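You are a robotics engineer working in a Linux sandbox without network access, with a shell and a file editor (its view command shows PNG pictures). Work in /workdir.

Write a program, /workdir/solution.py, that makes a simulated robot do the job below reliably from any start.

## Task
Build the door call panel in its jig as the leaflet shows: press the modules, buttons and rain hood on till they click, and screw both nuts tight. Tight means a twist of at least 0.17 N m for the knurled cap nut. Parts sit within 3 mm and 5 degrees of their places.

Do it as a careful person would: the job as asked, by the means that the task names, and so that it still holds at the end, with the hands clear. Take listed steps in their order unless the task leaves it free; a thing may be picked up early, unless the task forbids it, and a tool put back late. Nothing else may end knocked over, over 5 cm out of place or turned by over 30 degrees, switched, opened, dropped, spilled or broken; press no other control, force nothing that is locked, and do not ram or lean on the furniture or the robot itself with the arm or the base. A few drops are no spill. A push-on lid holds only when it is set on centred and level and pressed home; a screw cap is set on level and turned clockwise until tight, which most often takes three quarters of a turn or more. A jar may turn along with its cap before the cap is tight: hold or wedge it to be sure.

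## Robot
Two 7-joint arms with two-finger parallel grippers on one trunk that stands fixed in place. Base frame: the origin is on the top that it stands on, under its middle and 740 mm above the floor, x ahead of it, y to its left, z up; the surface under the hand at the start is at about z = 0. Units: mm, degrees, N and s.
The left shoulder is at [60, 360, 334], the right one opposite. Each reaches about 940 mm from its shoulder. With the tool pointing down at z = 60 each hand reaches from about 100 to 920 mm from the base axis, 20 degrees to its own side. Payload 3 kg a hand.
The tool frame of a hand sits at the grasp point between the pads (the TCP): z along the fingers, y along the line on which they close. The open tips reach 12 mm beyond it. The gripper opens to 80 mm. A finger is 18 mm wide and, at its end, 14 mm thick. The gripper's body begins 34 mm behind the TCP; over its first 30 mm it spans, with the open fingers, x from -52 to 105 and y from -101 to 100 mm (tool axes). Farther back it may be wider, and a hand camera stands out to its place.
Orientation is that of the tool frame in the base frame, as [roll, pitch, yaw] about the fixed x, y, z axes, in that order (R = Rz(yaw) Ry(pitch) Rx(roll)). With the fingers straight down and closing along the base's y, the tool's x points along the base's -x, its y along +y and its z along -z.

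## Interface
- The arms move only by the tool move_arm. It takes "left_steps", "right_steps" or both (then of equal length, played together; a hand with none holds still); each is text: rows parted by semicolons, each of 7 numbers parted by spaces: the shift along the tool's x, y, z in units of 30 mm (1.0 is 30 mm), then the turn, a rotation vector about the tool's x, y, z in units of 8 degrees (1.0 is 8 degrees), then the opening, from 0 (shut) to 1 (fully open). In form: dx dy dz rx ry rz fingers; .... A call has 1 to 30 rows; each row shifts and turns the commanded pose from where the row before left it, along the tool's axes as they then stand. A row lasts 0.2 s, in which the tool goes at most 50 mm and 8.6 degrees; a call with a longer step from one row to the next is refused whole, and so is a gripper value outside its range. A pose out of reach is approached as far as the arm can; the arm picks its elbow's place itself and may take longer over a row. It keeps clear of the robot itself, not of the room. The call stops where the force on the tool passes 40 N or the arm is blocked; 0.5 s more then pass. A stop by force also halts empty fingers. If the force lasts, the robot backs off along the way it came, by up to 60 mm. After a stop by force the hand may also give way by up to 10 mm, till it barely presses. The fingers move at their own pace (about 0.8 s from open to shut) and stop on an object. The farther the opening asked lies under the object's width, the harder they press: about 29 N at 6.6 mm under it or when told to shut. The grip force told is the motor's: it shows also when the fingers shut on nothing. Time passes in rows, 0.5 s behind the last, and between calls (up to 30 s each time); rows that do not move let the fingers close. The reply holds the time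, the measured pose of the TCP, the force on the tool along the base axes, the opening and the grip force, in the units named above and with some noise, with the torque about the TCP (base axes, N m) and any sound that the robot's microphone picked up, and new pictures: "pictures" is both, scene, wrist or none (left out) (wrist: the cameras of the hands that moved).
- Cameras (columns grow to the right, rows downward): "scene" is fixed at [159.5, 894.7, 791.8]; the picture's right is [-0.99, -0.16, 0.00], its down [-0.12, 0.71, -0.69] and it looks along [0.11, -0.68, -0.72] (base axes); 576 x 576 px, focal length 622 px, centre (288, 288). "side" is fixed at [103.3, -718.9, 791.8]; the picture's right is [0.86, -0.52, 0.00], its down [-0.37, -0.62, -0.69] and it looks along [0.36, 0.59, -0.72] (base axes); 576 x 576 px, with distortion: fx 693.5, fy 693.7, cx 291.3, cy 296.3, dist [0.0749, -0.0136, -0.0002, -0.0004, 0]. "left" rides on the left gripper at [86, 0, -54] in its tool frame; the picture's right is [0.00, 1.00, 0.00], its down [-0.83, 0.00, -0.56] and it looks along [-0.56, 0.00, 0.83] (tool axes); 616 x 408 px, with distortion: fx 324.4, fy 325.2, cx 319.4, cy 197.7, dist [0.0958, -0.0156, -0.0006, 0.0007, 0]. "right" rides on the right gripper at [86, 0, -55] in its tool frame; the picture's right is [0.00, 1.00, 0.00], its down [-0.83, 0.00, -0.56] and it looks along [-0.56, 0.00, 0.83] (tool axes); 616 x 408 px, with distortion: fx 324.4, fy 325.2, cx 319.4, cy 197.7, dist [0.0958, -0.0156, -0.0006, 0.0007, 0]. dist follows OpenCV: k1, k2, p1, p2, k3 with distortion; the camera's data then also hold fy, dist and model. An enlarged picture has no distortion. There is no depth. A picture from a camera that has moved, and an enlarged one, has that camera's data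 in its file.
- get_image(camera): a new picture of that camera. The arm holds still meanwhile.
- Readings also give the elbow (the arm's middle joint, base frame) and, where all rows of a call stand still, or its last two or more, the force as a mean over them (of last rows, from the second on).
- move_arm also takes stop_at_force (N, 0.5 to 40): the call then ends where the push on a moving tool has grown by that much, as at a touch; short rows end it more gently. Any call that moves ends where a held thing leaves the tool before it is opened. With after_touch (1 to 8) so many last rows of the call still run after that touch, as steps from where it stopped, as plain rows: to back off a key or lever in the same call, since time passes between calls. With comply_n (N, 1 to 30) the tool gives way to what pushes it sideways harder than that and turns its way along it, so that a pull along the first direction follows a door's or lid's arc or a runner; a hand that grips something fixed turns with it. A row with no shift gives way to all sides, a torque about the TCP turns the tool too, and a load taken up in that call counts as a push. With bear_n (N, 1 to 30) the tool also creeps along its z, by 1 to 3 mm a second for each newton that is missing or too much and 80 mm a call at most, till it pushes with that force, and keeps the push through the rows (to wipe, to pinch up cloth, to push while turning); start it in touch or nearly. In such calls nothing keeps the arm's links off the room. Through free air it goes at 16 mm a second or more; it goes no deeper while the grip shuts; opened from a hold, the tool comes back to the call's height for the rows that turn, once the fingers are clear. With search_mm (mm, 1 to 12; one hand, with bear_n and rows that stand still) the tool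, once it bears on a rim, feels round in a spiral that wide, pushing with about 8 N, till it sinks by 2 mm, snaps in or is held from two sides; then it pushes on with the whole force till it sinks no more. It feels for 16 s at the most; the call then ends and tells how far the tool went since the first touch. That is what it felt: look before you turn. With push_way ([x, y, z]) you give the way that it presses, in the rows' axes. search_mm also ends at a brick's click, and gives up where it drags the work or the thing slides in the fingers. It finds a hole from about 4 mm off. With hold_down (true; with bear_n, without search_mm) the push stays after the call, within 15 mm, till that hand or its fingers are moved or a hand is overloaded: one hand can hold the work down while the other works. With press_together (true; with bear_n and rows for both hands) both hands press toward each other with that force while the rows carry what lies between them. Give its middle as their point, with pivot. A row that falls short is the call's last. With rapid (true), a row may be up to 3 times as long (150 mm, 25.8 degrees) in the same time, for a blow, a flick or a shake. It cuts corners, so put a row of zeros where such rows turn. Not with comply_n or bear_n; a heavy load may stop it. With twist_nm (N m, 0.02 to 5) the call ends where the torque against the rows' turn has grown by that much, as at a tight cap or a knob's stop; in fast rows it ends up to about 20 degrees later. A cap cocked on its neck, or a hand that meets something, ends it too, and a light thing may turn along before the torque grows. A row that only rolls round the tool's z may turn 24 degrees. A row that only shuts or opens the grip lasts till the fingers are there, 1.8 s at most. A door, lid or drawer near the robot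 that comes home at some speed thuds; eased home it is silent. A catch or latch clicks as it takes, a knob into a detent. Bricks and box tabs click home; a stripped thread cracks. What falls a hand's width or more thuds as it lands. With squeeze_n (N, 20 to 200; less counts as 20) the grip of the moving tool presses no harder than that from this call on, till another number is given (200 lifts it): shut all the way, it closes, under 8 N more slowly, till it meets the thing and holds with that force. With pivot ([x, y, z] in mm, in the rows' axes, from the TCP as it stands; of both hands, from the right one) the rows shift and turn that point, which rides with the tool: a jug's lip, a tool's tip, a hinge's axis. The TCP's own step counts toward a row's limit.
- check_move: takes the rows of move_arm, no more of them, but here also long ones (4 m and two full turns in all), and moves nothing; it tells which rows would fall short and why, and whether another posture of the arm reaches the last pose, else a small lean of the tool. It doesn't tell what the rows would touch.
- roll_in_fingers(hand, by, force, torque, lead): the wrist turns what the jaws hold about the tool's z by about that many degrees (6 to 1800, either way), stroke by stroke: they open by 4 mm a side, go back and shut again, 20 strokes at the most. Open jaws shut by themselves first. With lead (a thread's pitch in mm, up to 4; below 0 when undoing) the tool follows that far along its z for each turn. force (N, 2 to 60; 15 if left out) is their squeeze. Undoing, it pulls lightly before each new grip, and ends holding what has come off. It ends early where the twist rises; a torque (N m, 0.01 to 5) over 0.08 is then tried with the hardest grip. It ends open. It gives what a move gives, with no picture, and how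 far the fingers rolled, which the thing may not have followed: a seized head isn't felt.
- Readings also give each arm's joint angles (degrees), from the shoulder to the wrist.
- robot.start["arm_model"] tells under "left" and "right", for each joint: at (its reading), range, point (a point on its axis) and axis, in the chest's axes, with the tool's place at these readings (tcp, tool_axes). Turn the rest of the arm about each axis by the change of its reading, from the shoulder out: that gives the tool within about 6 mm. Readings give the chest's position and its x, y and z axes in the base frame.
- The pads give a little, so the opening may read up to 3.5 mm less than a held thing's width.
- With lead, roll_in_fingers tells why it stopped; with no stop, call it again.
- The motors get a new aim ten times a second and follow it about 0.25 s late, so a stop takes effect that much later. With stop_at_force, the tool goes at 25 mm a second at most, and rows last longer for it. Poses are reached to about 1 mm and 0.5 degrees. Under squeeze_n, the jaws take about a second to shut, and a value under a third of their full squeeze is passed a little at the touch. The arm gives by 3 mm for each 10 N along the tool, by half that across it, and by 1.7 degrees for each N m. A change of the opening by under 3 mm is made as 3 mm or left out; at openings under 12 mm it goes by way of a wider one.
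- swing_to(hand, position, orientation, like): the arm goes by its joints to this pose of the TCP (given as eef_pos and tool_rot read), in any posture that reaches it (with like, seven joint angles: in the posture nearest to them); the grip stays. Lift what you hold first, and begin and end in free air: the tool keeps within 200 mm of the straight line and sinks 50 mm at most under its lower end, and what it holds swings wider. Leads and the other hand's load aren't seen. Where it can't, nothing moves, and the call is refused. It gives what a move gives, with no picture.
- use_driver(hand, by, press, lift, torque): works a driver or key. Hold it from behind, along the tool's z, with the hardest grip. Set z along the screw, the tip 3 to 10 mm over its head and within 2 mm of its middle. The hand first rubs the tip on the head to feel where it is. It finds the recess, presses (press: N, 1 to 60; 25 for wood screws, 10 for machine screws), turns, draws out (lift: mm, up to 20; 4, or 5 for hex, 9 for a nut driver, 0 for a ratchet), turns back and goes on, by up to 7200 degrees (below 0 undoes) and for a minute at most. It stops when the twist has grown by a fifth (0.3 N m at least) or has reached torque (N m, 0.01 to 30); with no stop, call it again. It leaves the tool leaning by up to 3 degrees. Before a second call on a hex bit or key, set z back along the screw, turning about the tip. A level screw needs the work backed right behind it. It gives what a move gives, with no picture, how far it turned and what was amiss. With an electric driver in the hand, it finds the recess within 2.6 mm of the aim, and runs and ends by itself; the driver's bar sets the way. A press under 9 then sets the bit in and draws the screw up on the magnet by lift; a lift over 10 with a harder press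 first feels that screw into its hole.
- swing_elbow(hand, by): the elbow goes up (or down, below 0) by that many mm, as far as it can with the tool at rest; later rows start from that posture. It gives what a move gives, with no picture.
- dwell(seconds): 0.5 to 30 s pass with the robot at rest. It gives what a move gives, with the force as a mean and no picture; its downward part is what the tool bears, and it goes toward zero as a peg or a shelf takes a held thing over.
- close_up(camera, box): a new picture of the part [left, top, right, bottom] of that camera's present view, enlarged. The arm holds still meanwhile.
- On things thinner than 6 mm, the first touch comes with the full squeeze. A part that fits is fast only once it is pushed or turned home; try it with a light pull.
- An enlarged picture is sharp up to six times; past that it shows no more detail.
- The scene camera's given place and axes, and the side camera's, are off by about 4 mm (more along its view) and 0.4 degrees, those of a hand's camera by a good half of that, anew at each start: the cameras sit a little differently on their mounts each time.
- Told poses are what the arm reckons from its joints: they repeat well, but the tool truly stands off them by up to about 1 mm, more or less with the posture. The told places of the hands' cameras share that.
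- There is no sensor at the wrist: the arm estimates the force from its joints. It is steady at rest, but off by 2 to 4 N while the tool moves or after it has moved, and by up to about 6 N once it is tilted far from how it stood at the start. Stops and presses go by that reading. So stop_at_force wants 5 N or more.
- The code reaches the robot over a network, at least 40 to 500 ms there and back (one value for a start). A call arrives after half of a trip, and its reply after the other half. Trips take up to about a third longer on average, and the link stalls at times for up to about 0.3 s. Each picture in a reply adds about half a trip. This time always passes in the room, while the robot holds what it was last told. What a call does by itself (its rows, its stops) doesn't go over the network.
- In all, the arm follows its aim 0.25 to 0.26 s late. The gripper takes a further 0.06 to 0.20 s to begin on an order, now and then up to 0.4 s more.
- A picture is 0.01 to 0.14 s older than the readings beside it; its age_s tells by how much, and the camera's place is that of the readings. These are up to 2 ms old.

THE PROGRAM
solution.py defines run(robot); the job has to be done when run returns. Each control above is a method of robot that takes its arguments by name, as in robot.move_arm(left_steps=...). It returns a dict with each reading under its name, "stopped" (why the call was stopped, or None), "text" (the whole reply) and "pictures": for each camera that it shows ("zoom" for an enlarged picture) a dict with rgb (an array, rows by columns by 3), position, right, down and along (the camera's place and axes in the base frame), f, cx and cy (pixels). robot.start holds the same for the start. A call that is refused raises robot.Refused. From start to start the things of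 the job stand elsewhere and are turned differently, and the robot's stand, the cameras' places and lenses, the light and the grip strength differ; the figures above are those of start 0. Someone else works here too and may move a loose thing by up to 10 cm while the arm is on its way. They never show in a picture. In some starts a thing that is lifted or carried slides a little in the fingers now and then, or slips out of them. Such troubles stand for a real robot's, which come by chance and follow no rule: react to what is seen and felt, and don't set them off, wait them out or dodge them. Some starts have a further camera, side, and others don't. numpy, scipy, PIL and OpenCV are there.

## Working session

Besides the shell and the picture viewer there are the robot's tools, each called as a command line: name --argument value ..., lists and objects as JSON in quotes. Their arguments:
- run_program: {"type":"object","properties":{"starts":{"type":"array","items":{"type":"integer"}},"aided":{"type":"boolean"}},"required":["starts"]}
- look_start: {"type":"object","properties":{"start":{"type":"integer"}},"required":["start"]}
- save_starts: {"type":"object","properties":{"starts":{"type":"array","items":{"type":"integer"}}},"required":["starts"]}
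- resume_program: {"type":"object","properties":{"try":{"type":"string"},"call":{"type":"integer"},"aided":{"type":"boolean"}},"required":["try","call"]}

Start 0 reads:
time: 0.0
left_eef_pos: [619.8, -7.3, 248.3]
left_tool_rot: [180.0, -0.1, 180.0]
left_contact_force: [0.0, 0.0, 0.0]
left_moment: [0.0, 0.0, 0.0]
left_opening: 80.0
left_grip_force: 0.1
left_joint angles: [29.5, 25.6, 4.4, 95.6, -2.2, 59.0, 34.6]
left_elbow: [239.9, 251.0, 583.7]
right_eef_pos: [551.9, -422.4, 273.5]
right_tool_rot: [-180.0, 0.0, 180.0]
right_contact_force: [0.0, 0.0, 0.0]
right_moment: [0.0, 0.0, 0.0]
right_opening: 80.0
right_grip_force: 0.0
right_joint angles: [-7.2, -4.7, -0.1, 133.3, 0.0, 51.4, -7.2]
right_elbow: [116.2, -367.0, 656.0]
chest position: [-0.2, 0.1, 334.0]
chest axes: [[1.0, 0.0, 0.0], [0.0, 1.0, 0.0], [0.0, 0.0, 1.0]]
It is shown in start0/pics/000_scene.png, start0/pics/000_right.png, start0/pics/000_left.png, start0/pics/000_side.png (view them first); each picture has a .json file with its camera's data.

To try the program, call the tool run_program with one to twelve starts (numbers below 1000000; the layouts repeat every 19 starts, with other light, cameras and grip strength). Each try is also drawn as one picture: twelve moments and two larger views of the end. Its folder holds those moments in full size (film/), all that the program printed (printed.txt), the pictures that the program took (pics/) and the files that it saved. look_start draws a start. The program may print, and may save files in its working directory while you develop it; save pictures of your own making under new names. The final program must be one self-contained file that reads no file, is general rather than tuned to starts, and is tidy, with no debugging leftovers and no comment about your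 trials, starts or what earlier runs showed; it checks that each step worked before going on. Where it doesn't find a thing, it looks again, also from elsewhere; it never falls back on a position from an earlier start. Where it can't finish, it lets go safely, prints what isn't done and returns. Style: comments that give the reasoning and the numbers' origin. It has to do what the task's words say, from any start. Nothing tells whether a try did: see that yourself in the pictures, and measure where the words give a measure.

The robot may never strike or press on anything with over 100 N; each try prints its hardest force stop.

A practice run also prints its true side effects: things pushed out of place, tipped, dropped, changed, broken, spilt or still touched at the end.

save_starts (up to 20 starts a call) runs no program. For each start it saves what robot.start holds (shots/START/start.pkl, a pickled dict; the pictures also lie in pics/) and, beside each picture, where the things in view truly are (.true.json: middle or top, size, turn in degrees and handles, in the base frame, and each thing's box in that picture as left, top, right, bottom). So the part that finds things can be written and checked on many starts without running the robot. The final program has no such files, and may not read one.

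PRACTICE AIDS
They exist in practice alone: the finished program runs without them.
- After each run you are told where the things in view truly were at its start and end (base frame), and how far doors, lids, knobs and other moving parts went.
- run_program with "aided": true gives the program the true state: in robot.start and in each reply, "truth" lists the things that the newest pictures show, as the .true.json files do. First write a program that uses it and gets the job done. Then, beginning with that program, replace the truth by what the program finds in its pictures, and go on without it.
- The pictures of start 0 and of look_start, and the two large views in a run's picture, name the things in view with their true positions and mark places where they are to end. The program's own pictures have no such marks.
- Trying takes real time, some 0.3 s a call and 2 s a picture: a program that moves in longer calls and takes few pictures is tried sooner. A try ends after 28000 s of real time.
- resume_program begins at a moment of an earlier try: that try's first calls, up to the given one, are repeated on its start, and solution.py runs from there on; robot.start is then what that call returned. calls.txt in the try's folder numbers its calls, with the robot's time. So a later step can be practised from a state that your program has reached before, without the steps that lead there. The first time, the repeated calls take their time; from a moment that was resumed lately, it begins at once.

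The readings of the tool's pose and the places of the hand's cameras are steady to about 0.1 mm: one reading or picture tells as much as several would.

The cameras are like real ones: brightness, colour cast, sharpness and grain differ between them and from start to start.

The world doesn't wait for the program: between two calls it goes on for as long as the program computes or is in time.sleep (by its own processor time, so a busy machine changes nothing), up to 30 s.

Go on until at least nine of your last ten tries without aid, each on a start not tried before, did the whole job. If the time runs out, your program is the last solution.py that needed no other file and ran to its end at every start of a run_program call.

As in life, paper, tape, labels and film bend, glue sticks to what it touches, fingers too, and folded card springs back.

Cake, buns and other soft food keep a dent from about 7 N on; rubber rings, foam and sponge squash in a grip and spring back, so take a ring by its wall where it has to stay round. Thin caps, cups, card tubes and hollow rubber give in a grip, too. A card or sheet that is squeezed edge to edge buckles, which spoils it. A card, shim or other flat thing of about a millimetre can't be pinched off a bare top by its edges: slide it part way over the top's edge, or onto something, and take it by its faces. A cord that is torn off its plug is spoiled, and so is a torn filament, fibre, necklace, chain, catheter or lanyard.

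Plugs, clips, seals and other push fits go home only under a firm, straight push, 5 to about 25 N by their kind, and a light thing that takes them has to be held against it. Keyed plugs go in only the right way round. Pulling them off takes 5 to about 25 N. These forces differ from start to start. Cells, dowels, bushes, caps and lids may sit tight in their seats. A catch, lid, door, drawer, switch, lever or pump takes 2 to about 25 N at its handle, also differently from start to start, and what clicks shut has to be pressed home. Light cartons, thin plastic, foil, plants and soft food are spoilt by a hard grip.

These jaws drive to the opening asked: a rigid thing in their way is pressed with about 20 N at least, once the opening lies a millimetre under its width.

```bash
cd /workdir; ls -laR . | head -60; cat start0/pics/*.json; nproc; free -g; python3 -c "import cv2, numpy, scipy; print(cv2.__version__, numpy.__version__, scipy.__version__)"
```

```text
.:
total 16
drwxr-xr-x  4 agent agent 4096 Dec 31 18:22 .
drwxr-xr-x 22 root  root  4096 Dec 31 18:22 ..
drwxr-xr-x  2 agent agent 4096 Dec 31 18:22 pics
drwxr-xr-x  3 agent agent 4096 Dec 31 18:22 start0

./pics:
total 8
drwxr-xr-x 2 agent agent 4096 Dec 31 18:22 .
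drwxr-xr-x 4 agent agent 4096 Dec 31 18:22 ..

./start0:
total 12
drwxr-xr-x 3 agent agent 4096 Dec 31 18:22 .
drwxr-xr-x 4 agent agent 4096 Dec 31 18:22 ..
drwxr-xr-x 2 agent agent 4096 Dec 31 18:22 pics

./start0/pics:
total 1460
drwxr-xr-x 2 agent agent   4096 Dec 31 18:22 .
drwxr-xr-x 3 agent agent   4096 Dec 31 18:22 ..
-rw-r--r-- 1 agent agent    270 Jan  1  1970 000_left.json
-rw-r--r-- 1 agent agent 317192 Jan  1  1970 000_left.png
-rw-r--r-- 1 agent agent    272 Jan  1  1970 000_right.json
-rw-r--r-- 1 agent agent 281935 Jan  1  1970 000_right.png
-rw-r--r-- 1 agent agent    194 Jan  1  1970 000_scene.json
-rw-r--r-- 1 agent agent 424836 Jan  1  1970 000_scene.png
-rw-r--r-- 1 agent agent    274 Jan  1  1970 000_side.json
-rw-r--r-- 1 agent agent 442100 Jan  1  1970 000_side.png
{"position": [534.6, -7.2, 302.9], "right": [0.0004, 1.0, 0.0015], "down": [0.8281, -0.0012, 0.5605], "along": [0.5605, 0.0011, -0.8281], "f": 324.4, "cx": 319.4, "cy": 197.7, "fy": 325.2, "dist": [0.0958, -0.0156, -0.0006, 0.0007, 0], "model": "radial", "age_s": 0.097}{"position": [467.3, -422.4, 329.0], "right": [0.001, 1.0, 0.0004], "down": [0.8275, -0.0011, 0.5615], "along": [0.5615, -0.0002, -0.8275], "f": 324.4, "cx": 319.4, "cy": 197.7, "fy": 325.2, "dist": [0.0958, -0.0156, -0.0006, 0.0007, 0], "model": "radial", "age_s": 0.092}{"position": [159.5, 894.7, 791.8], "right": [-0.987, -0.161, 0.0], "down": [-0.1162, 0.7122, -0.6923], "along": [0.1114, -0.6833, -0.7216], "f": 621.6, "cx": 288.0, "cy": 288.0, "age_s": 0.066}{"position": [103.3, -718.9, 791.8], "right": [0.857, -0.5153, 0.0], "down": [-0.373, -0.6203, -0.6901], "along": [0.3556, 0.5914, -0.7238], "f": 693.5, "cx": 291.3, "cy": 296.3, "fy": 693.7, "dist": [0.0749, -0.0136, -0.0002, -0.0004, 0], "model": "radial", "age_s":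 0.095}2
               total        used        free      shared  buff/cache   available
Mem:               3           0           3           0           0           3
Swap:              0           0           0
4.12.0 2.3.5 1.16.1
```

View /workdir/start0/pics/000_scene.png

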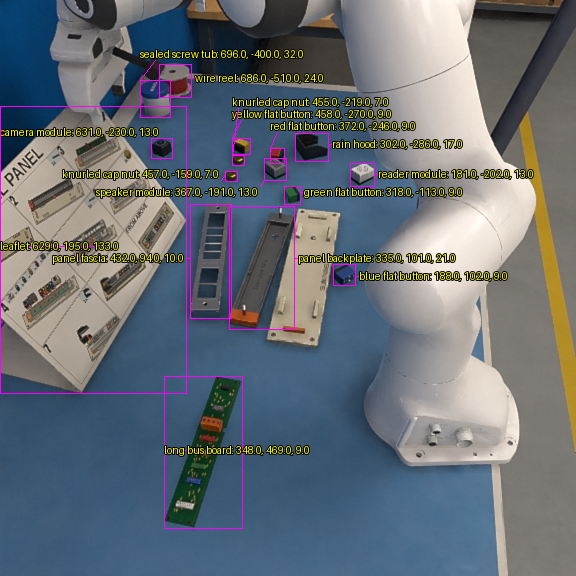

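View /workdir/start0/pics/000_right.png

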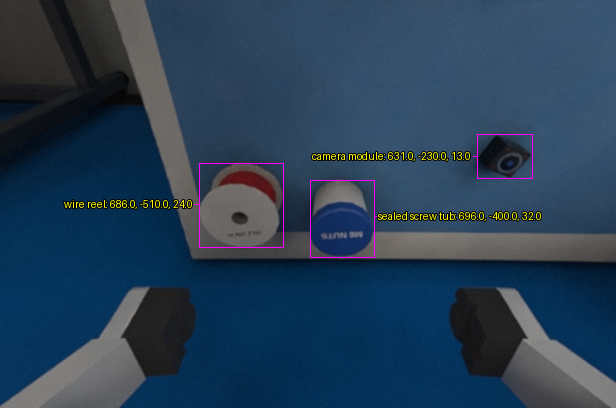

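View /workdir/start0/pics/000_left.png

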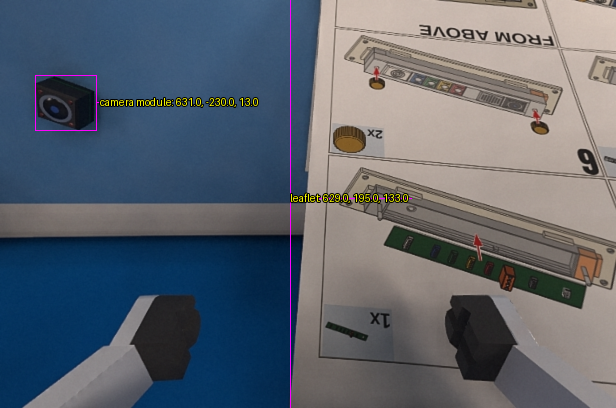

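View /workdir/start0/pics/000_side.png

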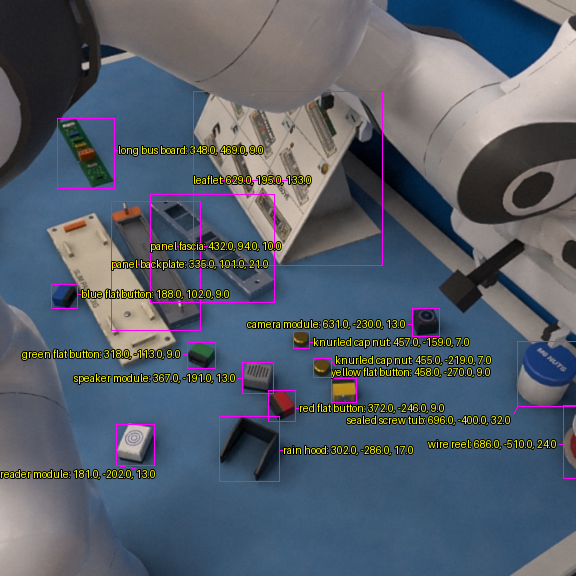

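save_starts --starts '[0,1,2,3,4,5,6,7,8,9,10,11,12,13,14,15,16,17,18]'

```text
shots/0: start.pkl, pics/000_scene.true.json, pics/000_right.true.json, pics/000_left.true.json, pics/000_side.true.json
shots/1: start.pkl, pics/000_scene.true.json, pics/000_right.true.json, pics/000_left.true.json, pics/000_side.true.json
shots/2: start.pkl, pics/000_scene.true.json, pics/000_right.true.json, pics/000_left.true.json, pics/000_side.true.json
shots/3: start.pkl, pics/000_scene.true.json, pics/000_right.true.json, pics/000_left.true.json, pics/000_side.true.json
shots/4: start.pkl, pics/000_scene.true.json, pics/000_right.true.json, pics/000_left.true.json, pics/000_side.true.json
shots/5: start.pkl, pics/000_scene.true.json, pics/000_right.true.json, pics/000_left.true.json, pics/000_side.true.json
shots/6: start.pkl, pics/000_scene.true.json, pics/000_right.true.json, pics/000_left.true.json, pics/000_side.true.json
shots/7: start.pkl, pics/000_scene.true.json, pics/000_right.true.json, pics/000_left.true.json, pics/000_side.true.json
shots/8: start.pkl, pics/000_scene.true.json, pics/000_right.true.json, pics/000_left.true.json, pics/000_side.true.json
shots/9: start.pkl, pics/000_scene.true.json, pics/000_right.true.json, pics/000_left.true.json, pics/000_side.true.json
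shots/10: start.pkl, pics/000_scene.true.json, pics/000_right.true.json, pics/000_left.true.json, pics/000_side.true.json
shots/11: start.pkl, pics/000_scene.true.json, pics/000_right.true.json, pics/000_left.true.json, pics/000_side.true.json
shots/12: start.pkl, pics/000_scene.true.json, pics/000_right.true.json, pics/000_left.true.json, pics/000_side.true.json
shots/13: start.pkl, pics/000_scene.true.json, pics/000_right.true.json, pics/000_left.true.json, pics/000_side.true.json
shots/14: start.pkl, pics/000_scene.true.json, pics/000_right.true.json, pics/000_left.true.json, pics/000_side.true.json
shots/15: start.pkl, pics/000_scene.true.json, pics/000_right.true.json, pics/000_left.true.json, pics/000_side.true.json
shots/16: start.pkl, pics/000_scene.true.json, pics/000_right.true.json, pics/000_left.true.json, pics/000_side.true.json
shots/17: start.pkl, pics/000_scene.true.json, pics/000_right.true.json, pics/000_left.true.json, pics/000_side.true.json
shots/18: start.pkl, pics/000_scene.true.json, pics/000_right.true.json, pics/000_left.true.json, pics/000_side.true.json
```

```bash
cd /workdir; ls shots/0 shots/0/pics; cat shots/0/pics/000_scene.true.json; echo; python3 -c "
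import pickle
d=pickle.load(open('shots/0/start.pkl','rb'))
for k,v in d.items():
    if k=='pictures':
        for c,p in v.items(): print(c,{a:(b if a!='rgb' else b.shape) for a,b in p.items()})
    else: print(k,':',v)
"
```

```text
shots/0:
pics
start.pkl

shots/0/pics:
000_left.json
000_left.png
000_left.true.json
000_right.json
000_right.png
000_right.true.json
000_scene.json
000_scene.png
000_scene.true.json
000_side.json
000_side.png
000_side.true.json
{"time_s": 0.0, "things": [{"name": "panel backplate", "centre": [335.0, 101.0, 21.0], "size": [284.0, 48.0, 43.0], "yaw": -94.0, "tilt": 0, "foot_top_z": [0.0, 43.0], "box": [229, 206, 294, 329]}, {"name": "long bus board", "centre": [348.0, 469.0, 9.0], "size": [235.0, 41.0, 18.0], "yaw": 87.0, "tilt": 0, "foot_top_z": [0.0, 18.0], "box": [164, 376, 242, 528]}, {"name": "panel fascia", "centre": [432.0, 94.0, 10.0], "size": [284.0, 48.0, 20.0], "yaw": -81.0, "tilt": 0, "foot_top_z": [0.0, 20.0], "box": [190, 204, 231, 318]}, {"name": "camera module", "centre": [631.0, -230.0, 13.0], "size": [30.0, 30.0, 26.0], "yaw": 68.0, "tilt": 0, "foot_top_z": [0.0, 26.0], "box": [151, 138, 172, 158]}, {"name": "speaker module", "centre": [367.0, -191.0, 13.0], "size": [36.0, 30.0, 26.0], "yaw": 137.0, "tilt": 0, "foot_top_z": [0.0, 26.0], "box": [264, 158, 286, 180]}, {"name": "red flat button", "centre": [372.0, -246.0, 9.0], "size": [18.0, 30.0, 26.0], "yaw": -1.0, "tilt": 90, "foot_top_z": [0.0, 18.0], "box": [270, 148, 284, 163]}, {"name": "yellow flat button", "centre": [458.0, -270.0, 9.0], "size": [18.0, 30.0, 26.0], "yaw": -118.0, "tilt": 90, "foot_top_z": [0.0, 18.0], "box": [232, 138, 250, 154]}, {"name": "green flat button", "centre": [318.0, -113.0, 9.0], "size": [18.0, 30.0, 26.0], "yaw": 31.0, "tilt": 90, "foot_top_z":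 [0.0, 18.0], "box": [284, 186, 300, 204]}, {"name": "blue flat button", "centre": [188.0, 102.0, 9.0], "size": [18.0, 30.0, 26.0], "yaw": 135.0, "tilt": 90, "foot_top_z": [0.0, 18.0], "box": [333, 264, 355, 285]}, {"name": "reader module", "centre": [181.0, -202.0, 13.0], "size": [40.0, 30.0, 26.0], "yaw": -134.0, "tilt": 0, "foot_top_z": [0.0, 26.0], "box": [350, 163, 374, 186]}, {"name": "knurled cap nut", "centre": [455.0, -219.0, 7.0], "size": [24.0, 23.0, 13.0], "yaw": 49.0, "tilt": 0, "foot_top_z": [0.0, 13.0], "box": [232, 155, 244, 165]}, {"name": "knurled cap nut", "centre": [457.0, -159.0, 7.0], "size": [24.0, 23.0, 13.0], "yaw": -128.0, "tilt": 0, "foot_top_z": [0.0, 13.0], "box": [225, 171, 237, 181]}, {"name": "rain hood", "centre": [302.0, -286.0, 17.0], "size": [55.0, 55.0, 33.0], "yaw": -149.0, "tilt": 0, "foot_top_z": [0.0, 33.0], "box": [295, 133, 328, 161]}, {"name": "leaflet", "centre": [629.0, 195.0, 133.0], "size": [420.0, 193.0, 265.0], "yaw": -96.0, "tilt": 0, "foot_top_z": [0.0, 265.0], "box": [0, 106, 186, 393]}, {"name": "sealed screw tub", "centre": [696.0, -400.0, 32.0], "size": [68.0, 68.0, 64.0], "yaw": -86.0, "tilt": 0, "foot_top_z": [0.0, 64.0], "box": [140, 80, 170, 117]}, {"name": "wire reel", "centre": [686.0, -510.0, 24.0], "size": [84.0, 84.0, 48.0], "yaw": -83.0, "tilt": 0, "foot_top_z": [0.0, 48.0], "box": [159, 64, 191, 97]}]}
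stopped : None
text : time: 0.0
left_eef_pos: [619.8, -7.3, 248.3]
left_tool_rot: [180.0, -0.1, 180.0]
left_contact_force: [0.0, 0.0, 0.0]
left_moment: [0.0, 0.0, 0.0]
left_opening: 80.0
left_grip_force: 0.1
left_joint angles: [29.5, 25.6, 4.4, 95.6, -2.2, 59.0, 34.6]
left_elbow: [239.9, 251.0, 583.7]
right_eef_pos: [551.9, -422.4, 273.5]
right_tool_rot: [-180.0, 0.0, 180.0]
right_contact_force: [0.0, 0.0, 0.0]
right_moment: [0.0, 0.0, 0.0]
right_opening: 80.0
right_grip_force: 0.0
right_joint angles: [-7.2, -4.7, -0.1, 133.3, 0.0, 51.4, -7.2]
right_elbow: [116.2, -367.0, 656.0]
chest position: [-0.2, 0.1, 334.0]
chest axes: [[1.0, 0.0, 0.0], [0.0, 1.0, 0.0], [0.0, 0.0, 1.0]]
time : 0.0
left_eef_pos : [619.8, -7.3, 248.3]
left_tool_rot : [180.0, -0.1, 180.0]
left_contact_force : [0.0, 0.0, 0.0]
left_moment : [0.0, 0.0, 0.0]
left_opening : 80.0
left_grip_force : 0.1
left_joint angles : [29.5, 25.6, 4.4, 95.6, -2.2, 59.0, 34.6]
left_elbow : [239.9, 251.0, 583.7]
right_eef_pos : [551.9, -422.4, 273.5]
right_tool_rot : [-180.0, 0.0, 180.0]
right_contact_force : [0.0, 0.0, 0.0]
right_moment : [0.0, 0.0, 0.0]
right_opening : 80.0
right_grip_force : 0.0
right_joint angles : [-7.2, -4.7, -0.1, 133.3, 0.0, 51.4, -7.2]
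right_elbow : [116.2, -367.0, 656.0]
chest position : [-0.2, 0.1, 334.0]
chest axes : [[1.0, 0.0, 0.0], [0.0, 1.0, 0.0], [0.0, 0.0, 1.0]]
scene {'position': array([159.5, 894.7, 791.8]), 'right': array([-0.987, -0.161,  0.   ]), 'down': array([-0.1162,  0.7122, -0.6923]), 'along': array([ 0.1114, -0.6833, -0.7216]), 'f': 621.6, 'cx': 288.0, 'cy': 288.0, 'age_s': 0.066, 'rgb': (576, 576, 3)}
right {'position': array([ 467.3, -422.4,  329. ]), 'right': array([1.e-03, 1.e+00, 4.e-04]), 'down': array([ 0.8275, -0.0011,  0.5615]), 'along': array([ 5.615e-01, -2.000e-04, -8.275e-01]), 'f': 324.4, 'cx': 319.4, 'cy': 197.7, 'fy': 325.2, 'dist': array([ 0.0958, -0.0156, -0.0006,  0.0007,  0.    ]), 'model': 'radial', 'age_s': 0.092, 'rgb': (408, 616, 3)}
left {'position': array([534.6,  -7.2, 302.9]), 'right': array([4.0e-04, 1.0e+00, 1.5e-03]), 'down': array([ 0.8281, -0.0012,  0.5605]), 'along': array([ 0.5605,  0.0011, -0.8281]), 'f': 324.4, 'cx': 319.4, 'cy': 197.7, 'fy': 325.2, 'dist': array([ 0.0958, -0.0156, -0.0006,  0.0007,  0.    ]), 'model': 'radial', 'age_s': 0.097, 'rgb': (408, 616, 3)}
side {'position': array([ 103.3, -718.9,  791.8]), 'right': array([ 0.857 , -0.5153,  0.    ]), 'down': array([-0.373 , -0.6203, -0.6901]), 'along': array([ 0.3556,  0.5914, -0.7238]), 'f': 693.5, 'cx': 291.3, 'cy': 296.3, 'fy': 693.7, 'dist': array([ 0.0749, -0.0136, -0.0002, -0.0004,  0.    ]), 'model': 'radial', 'age_s': 0.095, 'rgb': (576, 576, 3)}
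arm_model : {'left': {'at': [29.52, 25.57, 4.37, 95.63, -2.21, 58.95, 34.64], 'range': [[-164.0, 164.0], [-99.0, 99.0], [-164.0, 164.0], [6.0, 174.0], [-164.0, 164.0], [-33.0, 179.0], [-209.0, 119.0]], 'point': [[60.0, 360.0, 0.0], [60.0, 360.0, 0.0], [178.7, 292.8, 285.1], [240.2, 250.8, 249.6], [547.7, 42.5, 121.7], [547.7, 42.5, 121.7], [620.0, -7.4, 14.6]], 'axis': [[0.0, 0.0, -1.0], [0.4927, 0.8702, 0.0], [-0.3756, 0.2127, -0.902], [0.551, 0.8338, -0.0329], [-0.7047, 0.4861, 0.5168], [0.5678, 0.8231, 0.0001], [0.0009, -0.0007, 1.0]], 'slides': [False, False, False, False, False, False, False], 'tcp': [619.9, -7.3, -85.4], 'tool_axes': [[-1.0, -0.0007, 0.0009], [-0.0007, 1.0, 0.0007], [-0.0009, 0.0007, -1.0]]}, 'right': {'at': [-7.19, -4.72, -0.06, 133.33, -0.01, 51.39, -7.23], 'range': [[-164.0, 164.0], [-99.0, 99.0], [-164.0, 164.0], [6.0, 174.0], [-164.0, 164.0], [-33.0, 179.0], [-209.0, 119.0]], 'point': [[60.0, -360.0, 0.0], [60.0, -360.0, 0.0], [34.2, -356.7, 315.0], [115.8, -367.1, 321.8], [464.5, -411.5, 146.6], [464.5, -411.5, 146.6], [551.8, -422.6, 39.6]], 'axis': [[0.0, 0.0, 1.0], [0.1251, 0.9921, 0.0], [-0.0816, 0.0103, 0.9966], [0.1262, 0.992, 0.0001], [0.7751, -0.0985, -0.6241], [0.126, 0.992, -0.0001], [-0.0001, -0.0001, -1.0]], 'slides': [False, False, False, False, False, False, False], 'tcp': [551.8, -422.6, -60.4], 'tool_axes': [[-1.0, 0.0001, 0.0001], [0.0001, 1.0, -0.0001], [-0.0001, -0.0001, -1.0]]}}
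```

```bash
cd /workdir; mkdir -p tools view; cat > tools/mont.py <<'E'
import sys, numpy as np
from PIL import Image
def mont(files, out, cols, scale=1.0):
    ims=[Image.open(f).convert('RGB') for f in files]
    ims=[i.resize((int(i.width*scale),int(i.height*scale)),Image.LANCZOS) for i in ims]
    w=max(i.width for i in ims); h=max(i.height for i in ims)
    rows=(len(ims)+cols-1)//cols
    M=Image.new('RGB',(w*cols,h*rows))
    for k,i in enumerate(ims): M.paste(i,((k%cols)*w,(k//cols)*h))
    M.save(out)
if __name__=='__main__':
    mont(sys.argv[4:],sys.argv[1],int(sys.argv[2]),float(sys.argv[3]))
E
python3 tools/mont.py view/a.png 3 1 shots/{1,2,3,4,5,6}/pics/000_scene.png
python3 - <<'E'
import json,pickle,glob
for s in range(19):
    d=pickle.load(open(f'shots/{s}/start.pkl','rb'))
    T={}
    for f in glob.glob(f'shots/{s}/pics/*.true.json'):
        for t in json.load(open(f))['things']:
            T[(t['name'],tuple(t['centre']))]=t
    print(s,[k for k in ('scene','side') if k in d], d['left_eef_pos'],d['right_eef_pos'], d['scene']['position'],d['scene']['f'])
    if s<5:
      for k,t in sorted(T.items()): print('    ',t['name'],t['centre'],t['size'],t['yaw'],t['tilt'])
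E
```

```text
Traceback (most recent call last):
  File "<stdin>", line 8, in <module>
KeyError: 'scene'
```

View /workdir/view/a.png

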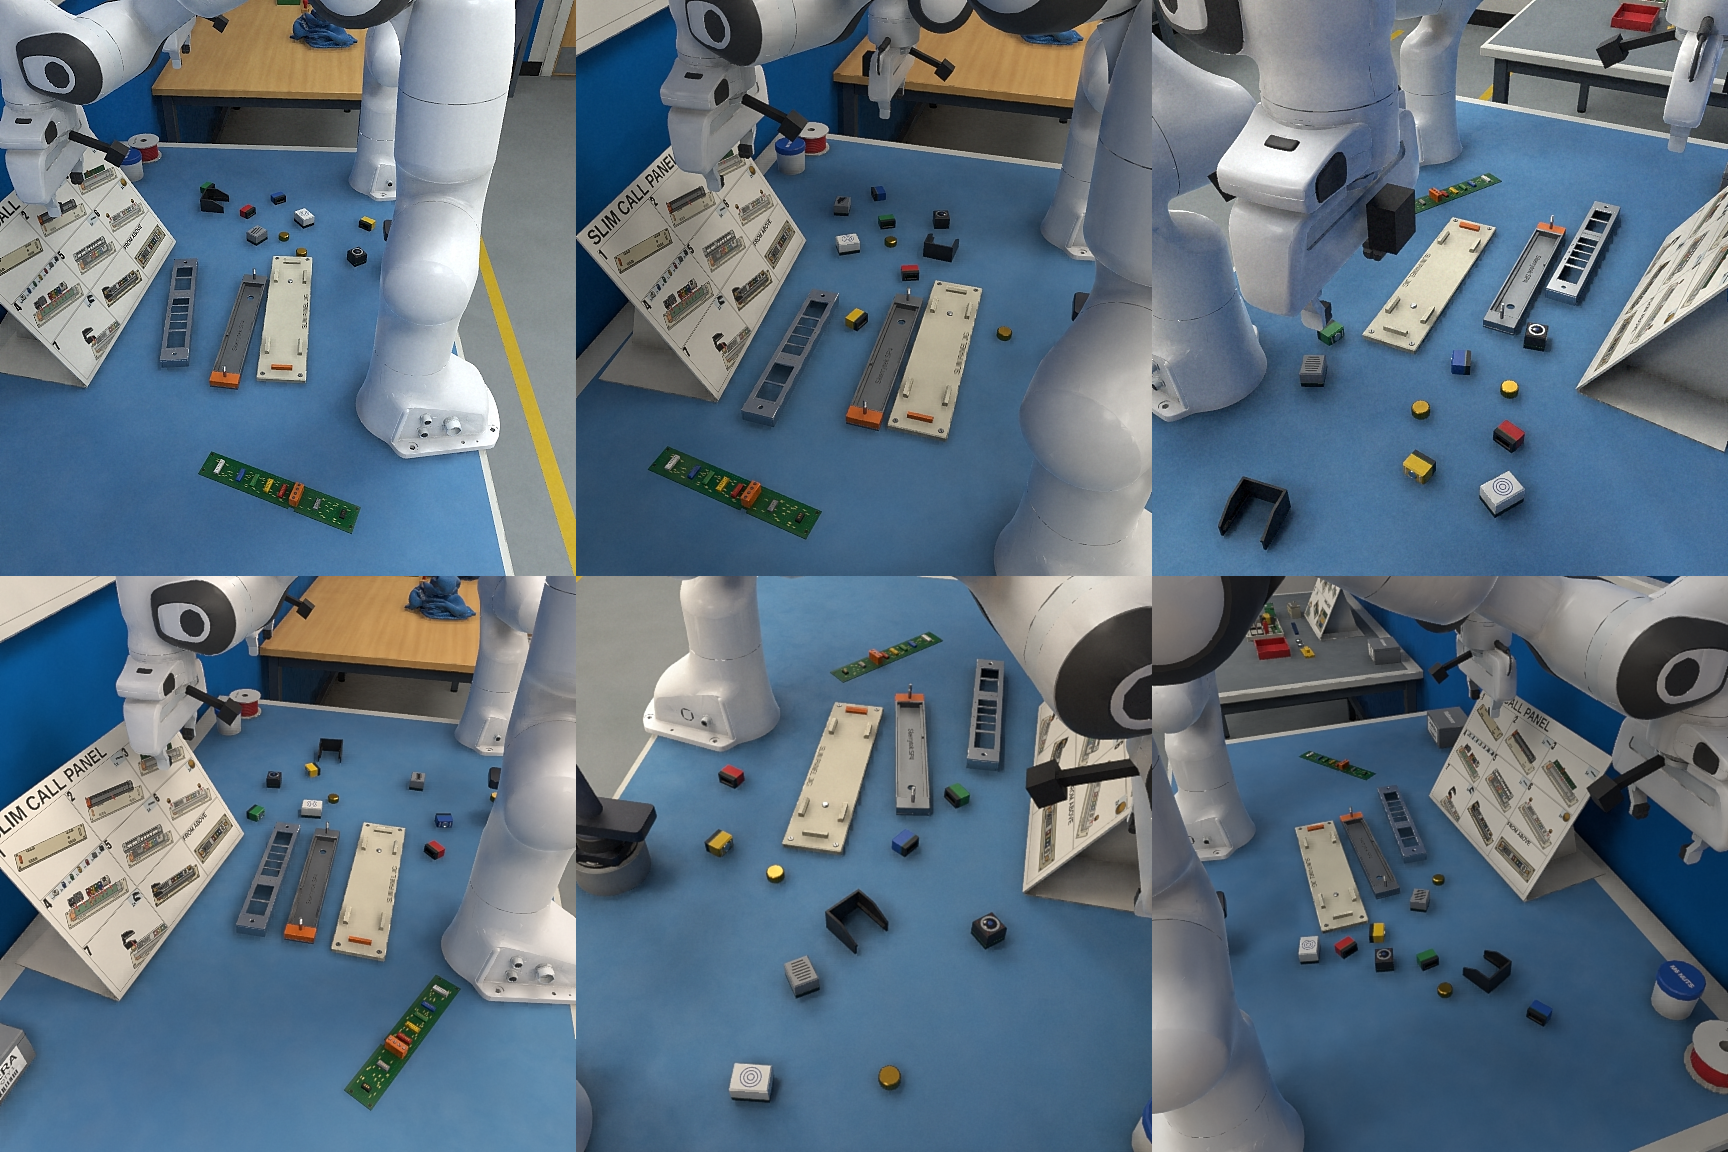

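```bash
cd /workdir; python3 - <<'E'
import json,pickle,glob
for s in range(19):
    d=pickle.load(open(f'shots/{s}/start.pkl','rb'))
    T={}
    for f in glob.glob(f'shots/{s}/pics/*.true.json'):
        for t in json.load(open(f))['things']:
            T[(t['name'],tuple(t['centre']))]=t
    P=d['pictures']
    print(s,list(P), d['left_eef_pos'],d['right_eef_pos'], P['scene']['position'],P['scene']['f'], 'lf',P['left']['f'])
    print('    ',' | '.join(f"{t['name'].split()[0] if not t['name'].startswith('panel') else t['name'].split()[1]} {int(t['centre'][0])},{int(t['centre'][1])},{int(t['centre'][2])} y{int(t['yaw'])} t{t['tilt']}" for k,t in sorted(T.items())))
E
```

```text
0 ['scene', 'right', 'left', 'side'] [619.8, -7.3, 248.3] [551.9, -422.4, 273.5] [159.5 894.7 791.8] 621.6 lf 324.4
     blue 188,102,9 y135 t90 | camera 631,-230,13 y68 t0 | green 318,-113,9 y31 t90 | knurled 455,-219,7 y49 t0 | knurled 457,-159,7 y-128 t0 | leaflet 629,195,133 y-96 t0 | long 348,469,9 y87 t0 | backplate 335,101,21 y-94 t0 | fascia 432,94,10 y-81 t0 | rain 302,-286,17 y-149 t0 | reader 181,-202,13 y-134 t0 | red 372,-246,9 y-1 t90 | sealed 696,-400,32 y-86 t0 | speaker 367,-191,13 y137 t0 | wire 686,-510,24 y-83 t0 | yellow 458,-270,9 y-118 t90
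1 ['scene', 'right', 'left', 'side'] [592.6, 206.2, 292.1] [520.4, -327.4, 322.7] [207.4 958.2 751.4] 573.1 lf 324.4
     blue 305,-252,9 y-57 t90 | camera 120,-23,13 y123 t0 | green 485,-287,9 y-26 t90 | knurled 238,-37,7 y98 t0 | knurled 280,-95,7 y159 t0 | leaflet 642,131,133 y-98 t0 | long 246,518,9 y-19 t0 | backplate 339,197,21 y-95 t0 | fascia 460,156,10 y97 t0 | rain 455,-220,17 y174 t0 | reader 238,-162,13 y-54 t0 | red 372,-188,9 y-35 t90 | sealed 696,-350,32 y-86 t0 | speaker 339,-88,13 y51 t0 | wire 686,-460,24 y-83 t0 | yellow 92,-154,9 y-126 t90
2 ['scene', 'right', 'left', 'side'] [552.4, 90.2, 305.8] [434.3, -322.7, 243.6] [170.5 801.5 722.1] 654.8 lf 324.4
     blue 472,-382,9 y-151 t90 | camera 324,-313,13 y-162 t0 | green 428,-281,9 y-62 t90 | knurled 164,-16,7 y-79 t0 | knurled 403,-218,7 y-68 t0 | leaflet 648,35,133 y-87 t0 | long 461,369,9 y-9 t0 | backplate 330,84,21 y-90 t0 | fascia 471,118,10 y-91 t0 | rain 306,-222,17 y-94 t0 | reader 477,-178,13 y-149 t0 | red 345,-129,9 y-70 t90 | sealed 696,-450,32 y-86 t0 | speaker 529,-307,13 y99 t0 | wire 686,-560,24 y-83 t0 | yellow 401,20,9 y-20 t90
3 ['scene', 'right', 'left', 'side'] [569.3, -73.1, 341.8] [364.4, -477.2, 343.5] [ 593.2 -836.   666.9] 676.8 lf 324.4
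     blue 365,-215,9 y-162 t90 | camera 445,-127,13 y9 t0 | green 172,-235,9 y-17 t90 | knurled 349,-313,7 y65 t0 | knurled 441,-234,7 y109 t0 | leaflet 645,-1,133 y-98 t0 | long 171,201,9 y59 t0 | backplate 388,16,21 y-90 t0 | fascia 457,119,10 y-92 t0 | rain 247,-526,17 y-85 t0 | reader 486,-393,13 y55 t0 | red 467,-310,9 y70 t90 | speaker 191,-313,13 y113 t0 | yellow 385,-396,9 y-102 t90
4 ['scene', 'right', 'left', 'side'] [578.5, 280.6, 251.4] [558.2, -113.1, 283.9] [209.8 988.1 677.6] 552.7 lf 324.4
     blue 142,36,9 y104 t90 | camera 513,-26,13 y7 t0 | green 517,101,9 y161 t90 | knurled 38,-77,7 y85 t0 | knurled 373,8,7 y46 t0 | leaflet 643,365,133 y-97 t0 | long 169,540,9 y-116 t0 | backplate 356,270,21 y-88 t0 | fascia 435,274,10 y-88 t0 | rain 415,-176,17 y96 t0 | reader 407,65,13 y-173 t0 | red 155,136,9 y-134 t90 | sealed 696,-250,32 y-86 t0 | speaker 205,-93,13 y-92 t0 | wire 686,-360,24 y-83 t0 | yellow 440,-92,9 y39 t90
5 ['scene', 'right', 'left', 'side'] [542.8, 318.5, 343.6] [607.9, -131.3, 281.9] [ 458.4 -581.1  726.9] 716.9 lf 324.4
     blue 381,113,9 y149 t90 | camera 505,-20,13 y-48 t0 | green 442,224,9 y42 t90 | knurled 220,25,7 y-175 t0 | knurled 417,-231,7 y-146 t0 | leaflet 646,265,133 y-91 t0 | long 277,593,9 y48 t0 | backplate 359,318,21 y-81 t0 | fascia 468,442,10 y-88 t0 | rain 343,-39,17 y-37 t0 | reader 277,-266,13 y7 t0 | red 102,202,9 y68 t90 | sealed 696,-250,32 y-86 t0 | speaker 295,-129,13 y125 t0 | wire 686,-360,24 y-83 t0 | yellow 129,64,9 y-22 t90
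6 ['scene', 'right', 'left', 'side'] [603.3, 205.3, 286.7] [605.0, -327.2, 333.4] [ 180.2 -751.7  707.9] 561.9 lf 324.4
     blue 493,-303,9 y34 t90 | camera 300,-125,13 y167 t0 | green 368,-145,9 y98 t90 | knurled 374,-213,7 y-174 t0 | knurled 454,47,7 y1 t0 | leaflet 655,157,133 y-83 t0 | long 357,591,9 y127 t0 | backplate 344,181,21 y-88 t0 | fascia 439,266,10 y87 t0 | rain 450,-201,17 y116 t0 | reader 187,-62,13 y76 t0 | red 246,-73,9 y115 t90 | sealed 696,-350,32 y-86 t0 | speaker 400,-5,13 y-120 t0 | wire 686,-460,24 y-83 t0 | yellow 304,-58,9 y-18 t90
7 ['scene', 'right', 'left', 'side'] [488.3, 323.5, 315.9] [544.1, -137.0, 322.3] [160.7 832.6 944.6] 648.6 lf 324.4
     blue 548,-178,9 y93 t90 | camera 299,-210,13 y178 t0 | green 176,105,9 y-99 t90 | knurled 320,-55,7 y-62 t0 | knurled 404,6,7 y153 t0 | leaflet 629,262,133 y-76 t0 | long 418,579,9 y92 t0 | backplate 353,278,21 y97 t0 | fascia 437,223,10 y-89 t0 | rain 97,118,17 y-168 t0 | reader 470,-39,13 y-141 t0 | red 158,-120,9 y-129 t90 | sealed 696,-300,32 y-86 t0 | speaker 407,-58,13 y160 t0 | wire 686,-410,24 y-83 t0 | yellow 327,71,9 y134 t90
8 ['scene', 'right', 'left', 'side'] [511.2, 275.9, 280.8] [466.2, -225.0, 240.7] [ 404.9 1175.5  713.5] 607.3 lf 324.4
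     blue 132,108,9 y66 t90 | camera 386,-52,13 y78 t0 | green 294,-31,9 y-50 t90 | knurled 199,131,7 y-62 t0 | knurled 645,70,7 y42 t0 | leaflet 641,348,133 y-79 t0 | long 245,691,9 y-9 t0 | backplate 353,301,21 y-96 t0 | fascia 447,261,10 y-93 t0 | rain 367,-230,17 y-63 t0 | reader 395,7,13 y73 t0 | red 305,-99,9 y58 t90 | sealed 696,-250,32 y-86 t0 | speaker 532,88,13 y-166 t0 | wire 686,-360,24 y-83 t0 | yellow 108,-218,9 y135 t90
9 ['scene', 'right', 'left', 'side'] [525.6, 46.9, 326.4] [458.9, -380.2, 284.3] [540.1 681.5 815.2] 529.8 lf 324.4
     blue 212,-242,9 y-92 t90 | camera 188,-112,13 y-124 t0 | green 186,11,9 y-43 t90 | knurled 47,-91,7 y42 t0 | knurled 432,-126,7 y157 t0 | leaflet 612,172,133 y-88 t0 | long 365,414,9 y4 t0 | backplate 346,123,21 y-93 t0 | fascia 436,92,10 y-95 t0 | rain 423,-245,17 y84 t0 | reader 329,-185,13 y-169 t0 | red 163,120,9 y141 t90 | sealed 696,-350,32 y-86 t0 | speaker 282,-123,13 y99 t0 | wire 686,-460,24 y-83 t0 | yellow 334,-329,9 y43 t90
10 ['scene', 'right', 'left', 'side'] [554.0, 161.6, 322.6] [500.9, -212.7, 263.9] [364.  735.7 916.7] 638.9 lf 324.4
     blue 195,87,9 y-68 t90 | camera 180,-19,13 y-163 t0 | green 135,114,9 y-15 t90 | knurled 198,-92,7 y163 t0 | knurled 301,-126,7 y133 t0 | leaflet 656,160,133 y-84 t0 | long 381,500,9 y167 t0 | backplate 347,82,21 y-91 t0 | fascia 439,215,10 y-92 t0 | rain 494,-193,17 y51 t0 | reader 175,-158,13 y-56 t0 | red 377,-146,9 y-147 t90 | sealed 696,-300,32 y-86 t0 | speaker 295,-219,13 y133 t0 | wire 686,-410,24 y-83 t0 | yellow 453,0,9 y53 t90
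11 ['scene', 'right', 'left', 'side'] [578.3, 321.9, 295.3] [508.0, -151.0, 330.8] [-176.1 -202.7  995.1] 558.0 lf 324.4
     blue 383,41,9 y-20 t90 | camera 119,-60,13 y154 t0 | green 173,6,9 y-91 t90 | knurled 316,94,7 y108 t0 | knurled 477,-212,7 y-102 t0 | leaflet 645,235,133 y-94 t0 | long 347,644,9 y122 t0 | backplate 354,289,21 y-81 t0 | fascia 458,318,10 y-86 t0 | rain 322,-179,17 y-154 t0 | reader 462,-12,13 y5 t0 | red 544,-138,9 y0 t90 | sealed 696,-250,32 y-86 t0 | speaker 220,-208,13 y130 t0 | wire 686,-360,24 y-83 t0 | yellow 378,-25,9 y23 t90
12 ['scene', 'right', 'left', 'side'] [611.8, 295.6, 273.6] [597.5, -164.2, 327.6] [417.8 898.6 801.4] 606.8 lf 324.4
     blue 373,-74,9 y64 t90 | camera 134,57,13 y-91 t0 | green 56,112,9 y-89 t90 | knurled 197,-137,7 y161 t0 | knurled 467,-4,7 y-24 t0 | leaflet 665,200,133 y-91 t0 | long 434,500,9 y159 t0 | backplate 344,217,21 y-85 t0 | fascia 484,178,10 y-79 t0 | rain 591,-170,17 y177 t0 | reader 367,-11,13 y72 t0 | red 336,-157,9 y-85 t90 | sealed 696,-300,32 y-86 t0 | speaker 261,2,13 y32 t0 | wire 686,-410,24 y-83 t0 | yellow 455,-99,9 y154 t90
13 ['scene', 'right', 'left', 'side'] [555.5, 127.1, 291.8] [585.7, -290.2, 327.7] [ 319.2 -649.   797.4] 740.9 lf 324.4
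     blue 307,14,9 y-26 t90 | camera 271,-162,13 y-72 t0 | green 242,-36,9 y94 t90 | knurled 218,-174,7 y-149 t0 | knurled 524,-66,7 y-148 t0 | leaflet 605,205,133 y-91 t0 | long 252,504,9 y-172 t0 | backplate 309,254,21 y-90 t0 | fascia 393,213,10 y-87 t0 | rain 369,-143,17 y-88 t0 | reader 439,-278,13 y25 t0 | red 322,-229,9 y-152 t90 | sealed 646,-300,32 y-86 t0 | speaker 286,-98,13 y-179 t0 | wire 636,-410,24 y-83 t0 | yellow 489,-200,9 y63 t90
14 ['scene', 'right', 'left', 'side'] [552.9, 312.7, 324.7] [583.3, -230.7, 296.6] [-180.4 -289.   905.4] 662.4 lf 324.4
     blue 212,-156,9 y104 t90 | camera 470,49,13 y-66 t0 | green 209,-7,9 y171 t90 | knurled 349,-99,7 y-106 t0 | knurled 523,-143,7 y-18 t0 | leaflet 658,133,133 y-88 t0 | long 389,636,9 y93 t0 | backplate 354,267,21 y-91 t0 | fascia 451,274,10 y-94 t0 | rain 177,-229,17 y66 t0 | reader 337,-179,13 y28 t0 | red 427,1,9 y91 t90 | sealed 696,-250,32 y-86 t0 | speaker 519,-55,13 y95 t0 | wire 686,-360,24 y-83 t0 | yellow 330,-11,9 y-102 t90
15 ['scene', 'right', 'left', 'side'] [605.0, 331.0, 252.9] [553.2, -89.8, 298.8] [ 232.6 1211.9  938.7] 764.3 lf 324.4
     blue 424,-117,9 y4 t90 | camera 544,-79,13 y-178 t0 | green 151,-213,9 y-87 t90 | knurled 373,-119,7 y77 t0 | knurled 387,-40,7 y130 t0 | leaflet 612,274,133 y-93 t0 | long 317,520,9 y156 t0 | backplate 298,273,21 y-83 t0 | fascia 422,209,10 y-92 t0 | rain 291,31,17 y34 t0 | reader 230,-127,13 y55 t0 | red 159,-58,9 y-134 t90 | sealed 646,-300,32 y-86 t0 | speaker 338,-226,13 y142 t0 | wire 636,-410,24 y-83 t0 | yellow 121,-7,9 y-92 t90
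16 ['scene', 'right', 'left', 'side'] [496.5, 294.5, 264.8] [586.6, -187.5, 325.3] [ 306.2 -576.5  803.2] 557.6 lf 324.4
     blue 106,17,9 y-38 t90 | camera 257,7,13 y180 t0 | green 498,136,9 y106 t90 | knurled 388,-137,7 y128 t0 | knurled 495,-97,7 y-178 t0 | leaflet 635,253,133 y-91 t0 | long 346,639,9 y23 t0 | backplate 361,207,21 y-95 t0 | fascia 441,260,10 y-89 t0 | rain 427,5,17 y-45 t0 | reader 107,-139,13 y99 t0 | red 496,256,9 y7 t90 | sealed 696,-250,32 y-86 t0 | speaker 197,-206,13 y-96 t0 | wire 686,-360,24 y-83 t0 | yellow 299,-148,9 y-168 t90
17 ['scene', 'right', 'left', 'side'] [460.3, 420.7, 293.8] [537.1, -7.5, 331.8] [ 61.  812.3 772.9] 632.1 lf 324.4
     blue 173,-21,9 y126 t90 | camera 264,47,13 y149 t0 | green 343,-75,9 y0 t90 | knurled 97,-11,7 y-42 t0 | knurled 193,206,7 y49 t0 | leaflet 637,133,133 y-87 t0 | long 196,511,9 y-169 t0 | backplate 326,310,21 y-90 t0 | fascia 431,350,10 y-77 t0 | rain 411,-49,17 y-100 t0 | reader 399,73,13 y-115 t0 | red 455,-148,9 y12 t90 | sealed 696,-250,32 y-86 t0 | speaker 328,-198,13 y44 t0 | yellow 176,83,9 y-4 t90
18 ['scene', 'right', 'left', 'side'] [484.7, -18.5, 320.6] [427.7, -360.8, 336.2] [276.3 628.9 866.8] 675.0 lf 324.4
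     blue 431,-190,9 y97 t90 | camera 460,-260,13 y108 t0 | green 173,-79,9 y138 t90 | knurled 279,-226,7 y-1 t0 | knurled 359,-431,7 y85 t0 | leaflet 666,24,133 y-93 t0 | long 322,329,9 y-51 t0 | backplate 345,41,21 y-96 t0 | fascia 456,91,10 y-89 t0 | rain 70,-211,17 y42 t0 | reader 489,-110,13 y141 t0 | red 487,-194,9 y-22 t90 | sealed 696,-450,32 y-86 t0 | speaker 363,-207,13 y60 t0 | yellow 432,-330,9 y47 t90
```

```bash
cd /workdir; cat > tools/base.py <<'E'
import math
import numpy as np
import cv2
from scipy.spatial.transform import Rotation as Rot


def rot_of(rpy):
    return Rot.from_euler('xyz', rpy, degrees=True).as_matrix()


def rpy_of(R):
    return [float(v) for v in Rot.from_matrix(R).as_euler('xyz', degrees=True)]


def Rz(a):
    return Rot.from_euler('z', a, degrees=True).as_matrix()


def Ry(a):
    return Rot.from_euler('y', a, degrees=True).as_matrix()


def Rx(a):
    return Rot.from_euler('x', a, degrees=True).as_matrix()


DOWN = np.diag([-1.0, 1.0, -1.0])


def down(yaw=0.0):
    return Rz(yaw) @ DOWN


class Bot:
    def __init__(self, robot):
        self.r = robot
        self.last = robot.start
        self.open = {h: robot.start[h + '_opening'] / 80 for h in ('left', 'right')}

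    def pose(self, h):
        return np.array(self.last[h + '_eef_pos']), rot_of(self.last[h + '_tool_rot'])

    def rows(self, p0, R0, p1, R1, o, step=45, turn=8, n=None):
        rv = Rot.from_matrix(R0.T @ R1).as_rotvec(degrees=True)
        if n is None:
            n = max(1, math.ceil(np.linalg.norm(p1 - p0) / step), math.ceil(np.linalg.norm(rv) / turn))
        out = []
        R = R0
        dR = Rot.from_rotvec(rv / n, degrees=True).as_matrix()
        for i in range(n):
            out.append(list(R.T @ (p1 - p0) / n / 30) + list(rv / n / 8) + [o])
            R = R @ dR
        return out

    def play(self, h, rows, **kw):
        for i in range(0, len(rows), 30):
            txt = '; '.join(' '.join('%.5f' % v for v in r) for r in rows[i:i + 30])
            self.last = self.r.move_arm(**{h + '_steps': txt}, **kw)
            if self.last['stopped']:
                print('STOP', self.last['stopped'])
                break
        return self.last

    def go(self, h, p, R=None, o=None, step=45, turn=8, **kw):
        p0, R0 = self.pose(h)
        if o is not None:
            self.open[h] = o
        return self.play(h, self.rows(p0, R0, np.array(p, float), R0 if R is None else R, self.open[h], step, turn), **kw)

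    def swing(self, h, p, R, **kw):
        self.last = self.r.swing_to(hand=h, position=[float(v) for v in p], orientation=rpy_of(R), **kw)
        return self.last
E
cat > tools/e1.py <<'E'

def run(robot):
    b = Bot(robot)
    # leaflet at 643,365 in start 4
    b.go('left', [450, 330, 330], down(0))
    print(b.last['text'])
    R = Rz(-7) @ Ry(-20) @ DOWN
    b.go('left', [440, 385, 330], R)
    print(b.last['text'])
    r = robot.get_image(camera='left')
    print(r['text'])
    for box in ([0,0,308,204],[308,0,616,204],[0,204,308,408],[308,204,616,408]):
        r = robot.close_up(camera='left', box=box)
        print(r['text'], {k:(v if k!='rgb' else v.shape) for k,v in r['pictures']['zoom'].items()})
    for box in ([0,150,130,280],[100,150,250,300],[0,270,130,400],[100,270,230,400],[230,240,400,410]):
        r = robot.close_up(camera='scene', box=box)
        print(r['text'], {k:(v if k!='rgb' else v.shape) for k,v in r['pictures']['zoom'].items()})
E
cat tools/base.py tools/e1.py > solution.py
```

```text
(no output)
```

run_program --starts '[4]' --aided true

```text
start 4: the program crashed; ended at 0 s after 1 calls; force stops 0; side effects: none; picture: runs/002_start4/film.png
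truly, at the start (base frame, mm): panel backplate middle [356.0, 270.0, 21.0], turned -88.0 degrees; long bus board middle [169.0, 540.0, 9.0], turned -116.0 degrees; panel fascia middle [435.0, 274.0, 10.0], turned -88.0 degrees; camera module middle [513.0, -26.0, 13.0], turned 7.0 degrees; speaker module middle [205.0, -93.0, 13.0], turned -92.0 degrees; red flat button middle [155.0, 136.0, 9.0], turned -134.0 degrees; yellow flat button middle [440.0, -92.0, 9.0], turned 39.0 degrees; green flat button middle [517.0, 101.0, 9.0], turned 161.0 degrees; blue flat button middle [142.0, 36.0, 9.0], turned 104.0 degrees; reader module middle [407.0, 65.0, 13.0], turned -173.0 degrees; knurled cap nut middle [38.0, -77.0, 7.0], turned 85.0 degrees; knurled cap nut middle [373.0, 8.0, 7.0], turned 46.0 degrees; rain hood middle [415.0, -176.0, 17.0], turned 96.0 degrees; leaflet middle [643.0, 365.0, 133.0], turned -97.0 degrees; sealed screw tub middle [696.0, -250.0, 32.0], turned -86.0 degrees; wire reel middle [686.0, -360.0, 24.0], turned -83.0 degrees
truly, at the end (base frame, mm): panel backplate middle [356.0, 270.0, 21.0], turned -88.0 degrees; long bus board middle [169.0, 540.0, 9.0], turned -116.0 degrees; panel fascia middle [435.0, 274.0, 10.0], turned -88.0 degrees; camera module middle [513.0, -26.0, 13.0], turned 7.0 degrees; speaker module middle [205.0, -93.0, 13.0], turned -92.0 degrees; red flat button middle [155.0, 136.0, 9.0], turned -134.0 degrees; yellow flat button middle [440.0, -92.0, 9.0], turned 39.0 degrees; green flat button middle [517.0, 101.0, 9.0], turned 161.0 degrees; blue flat button middle [142.0, 36.0, 9.0], turned 104.0 degrees; reader module middle [407.0, 65.0, 13.0], turned -173.0 degrees; knurled cap nut middle [38.0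, -77.0, 7.0], turned 85.0 degrees; knurled cap nut middle [373.0, 8.0, 7.0], turned 46.0 degrees; rain hood middle [415.0, -176.0, 17.0], turned 96.0 degrees; leaflet middle [643.0, 365.0, 133.0], turned -97.0 degrees; sealed screw tub middle [696.0, -250.0, 32.0], turned -86.0 degrees; wire reel middle [686.0, -360.0, 24.0], turned -83.0 degrees
Traceback (most recent call last):
  File "solution.py", line 77, in run
    b.go('left', [450, 330, 330], down(0))
    ~~~~^^^^^^^^^^^^^^^^^^^^^^^^^^^^^^^^^^
  File "solution.py", line 68, in go
    return self.play(h, self.rows(p0, R0, np.array(p, float), R0 if R is None else R, self.open[h], step, turn), **kw)
           ~~~~~~~~~^^^^^^^^^^^^^^^^^^^^^^^^^^^^^^^^^^^^^^^^^^^^^^^^^^^^^^^^^^^^^^^^^^^^^^^^^^^^^^^^^^^^^^^^^^^^^^^^^^
  File "solution.py", line 58, in play
    self.last = self.r.move_arm(**{h + '_steps': txt}, **kw)
                ~~~~~~~~~~~~~~~^^^^^^^^^^^^^^^^^^^^^^^^^^^^^
Refused: 1.00125 is not a number from 0 to 1
```

```bash
cd /workdir; sed -i "s|robot.start\[h + '_opening'\] / 80 for|min(1.0, max(0.0, robot.start[h + '_opening'] / 80)) for|" tools/base.py; cat tools/base.py tools/e1.py > solution.py
```

```text
(no output)
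```

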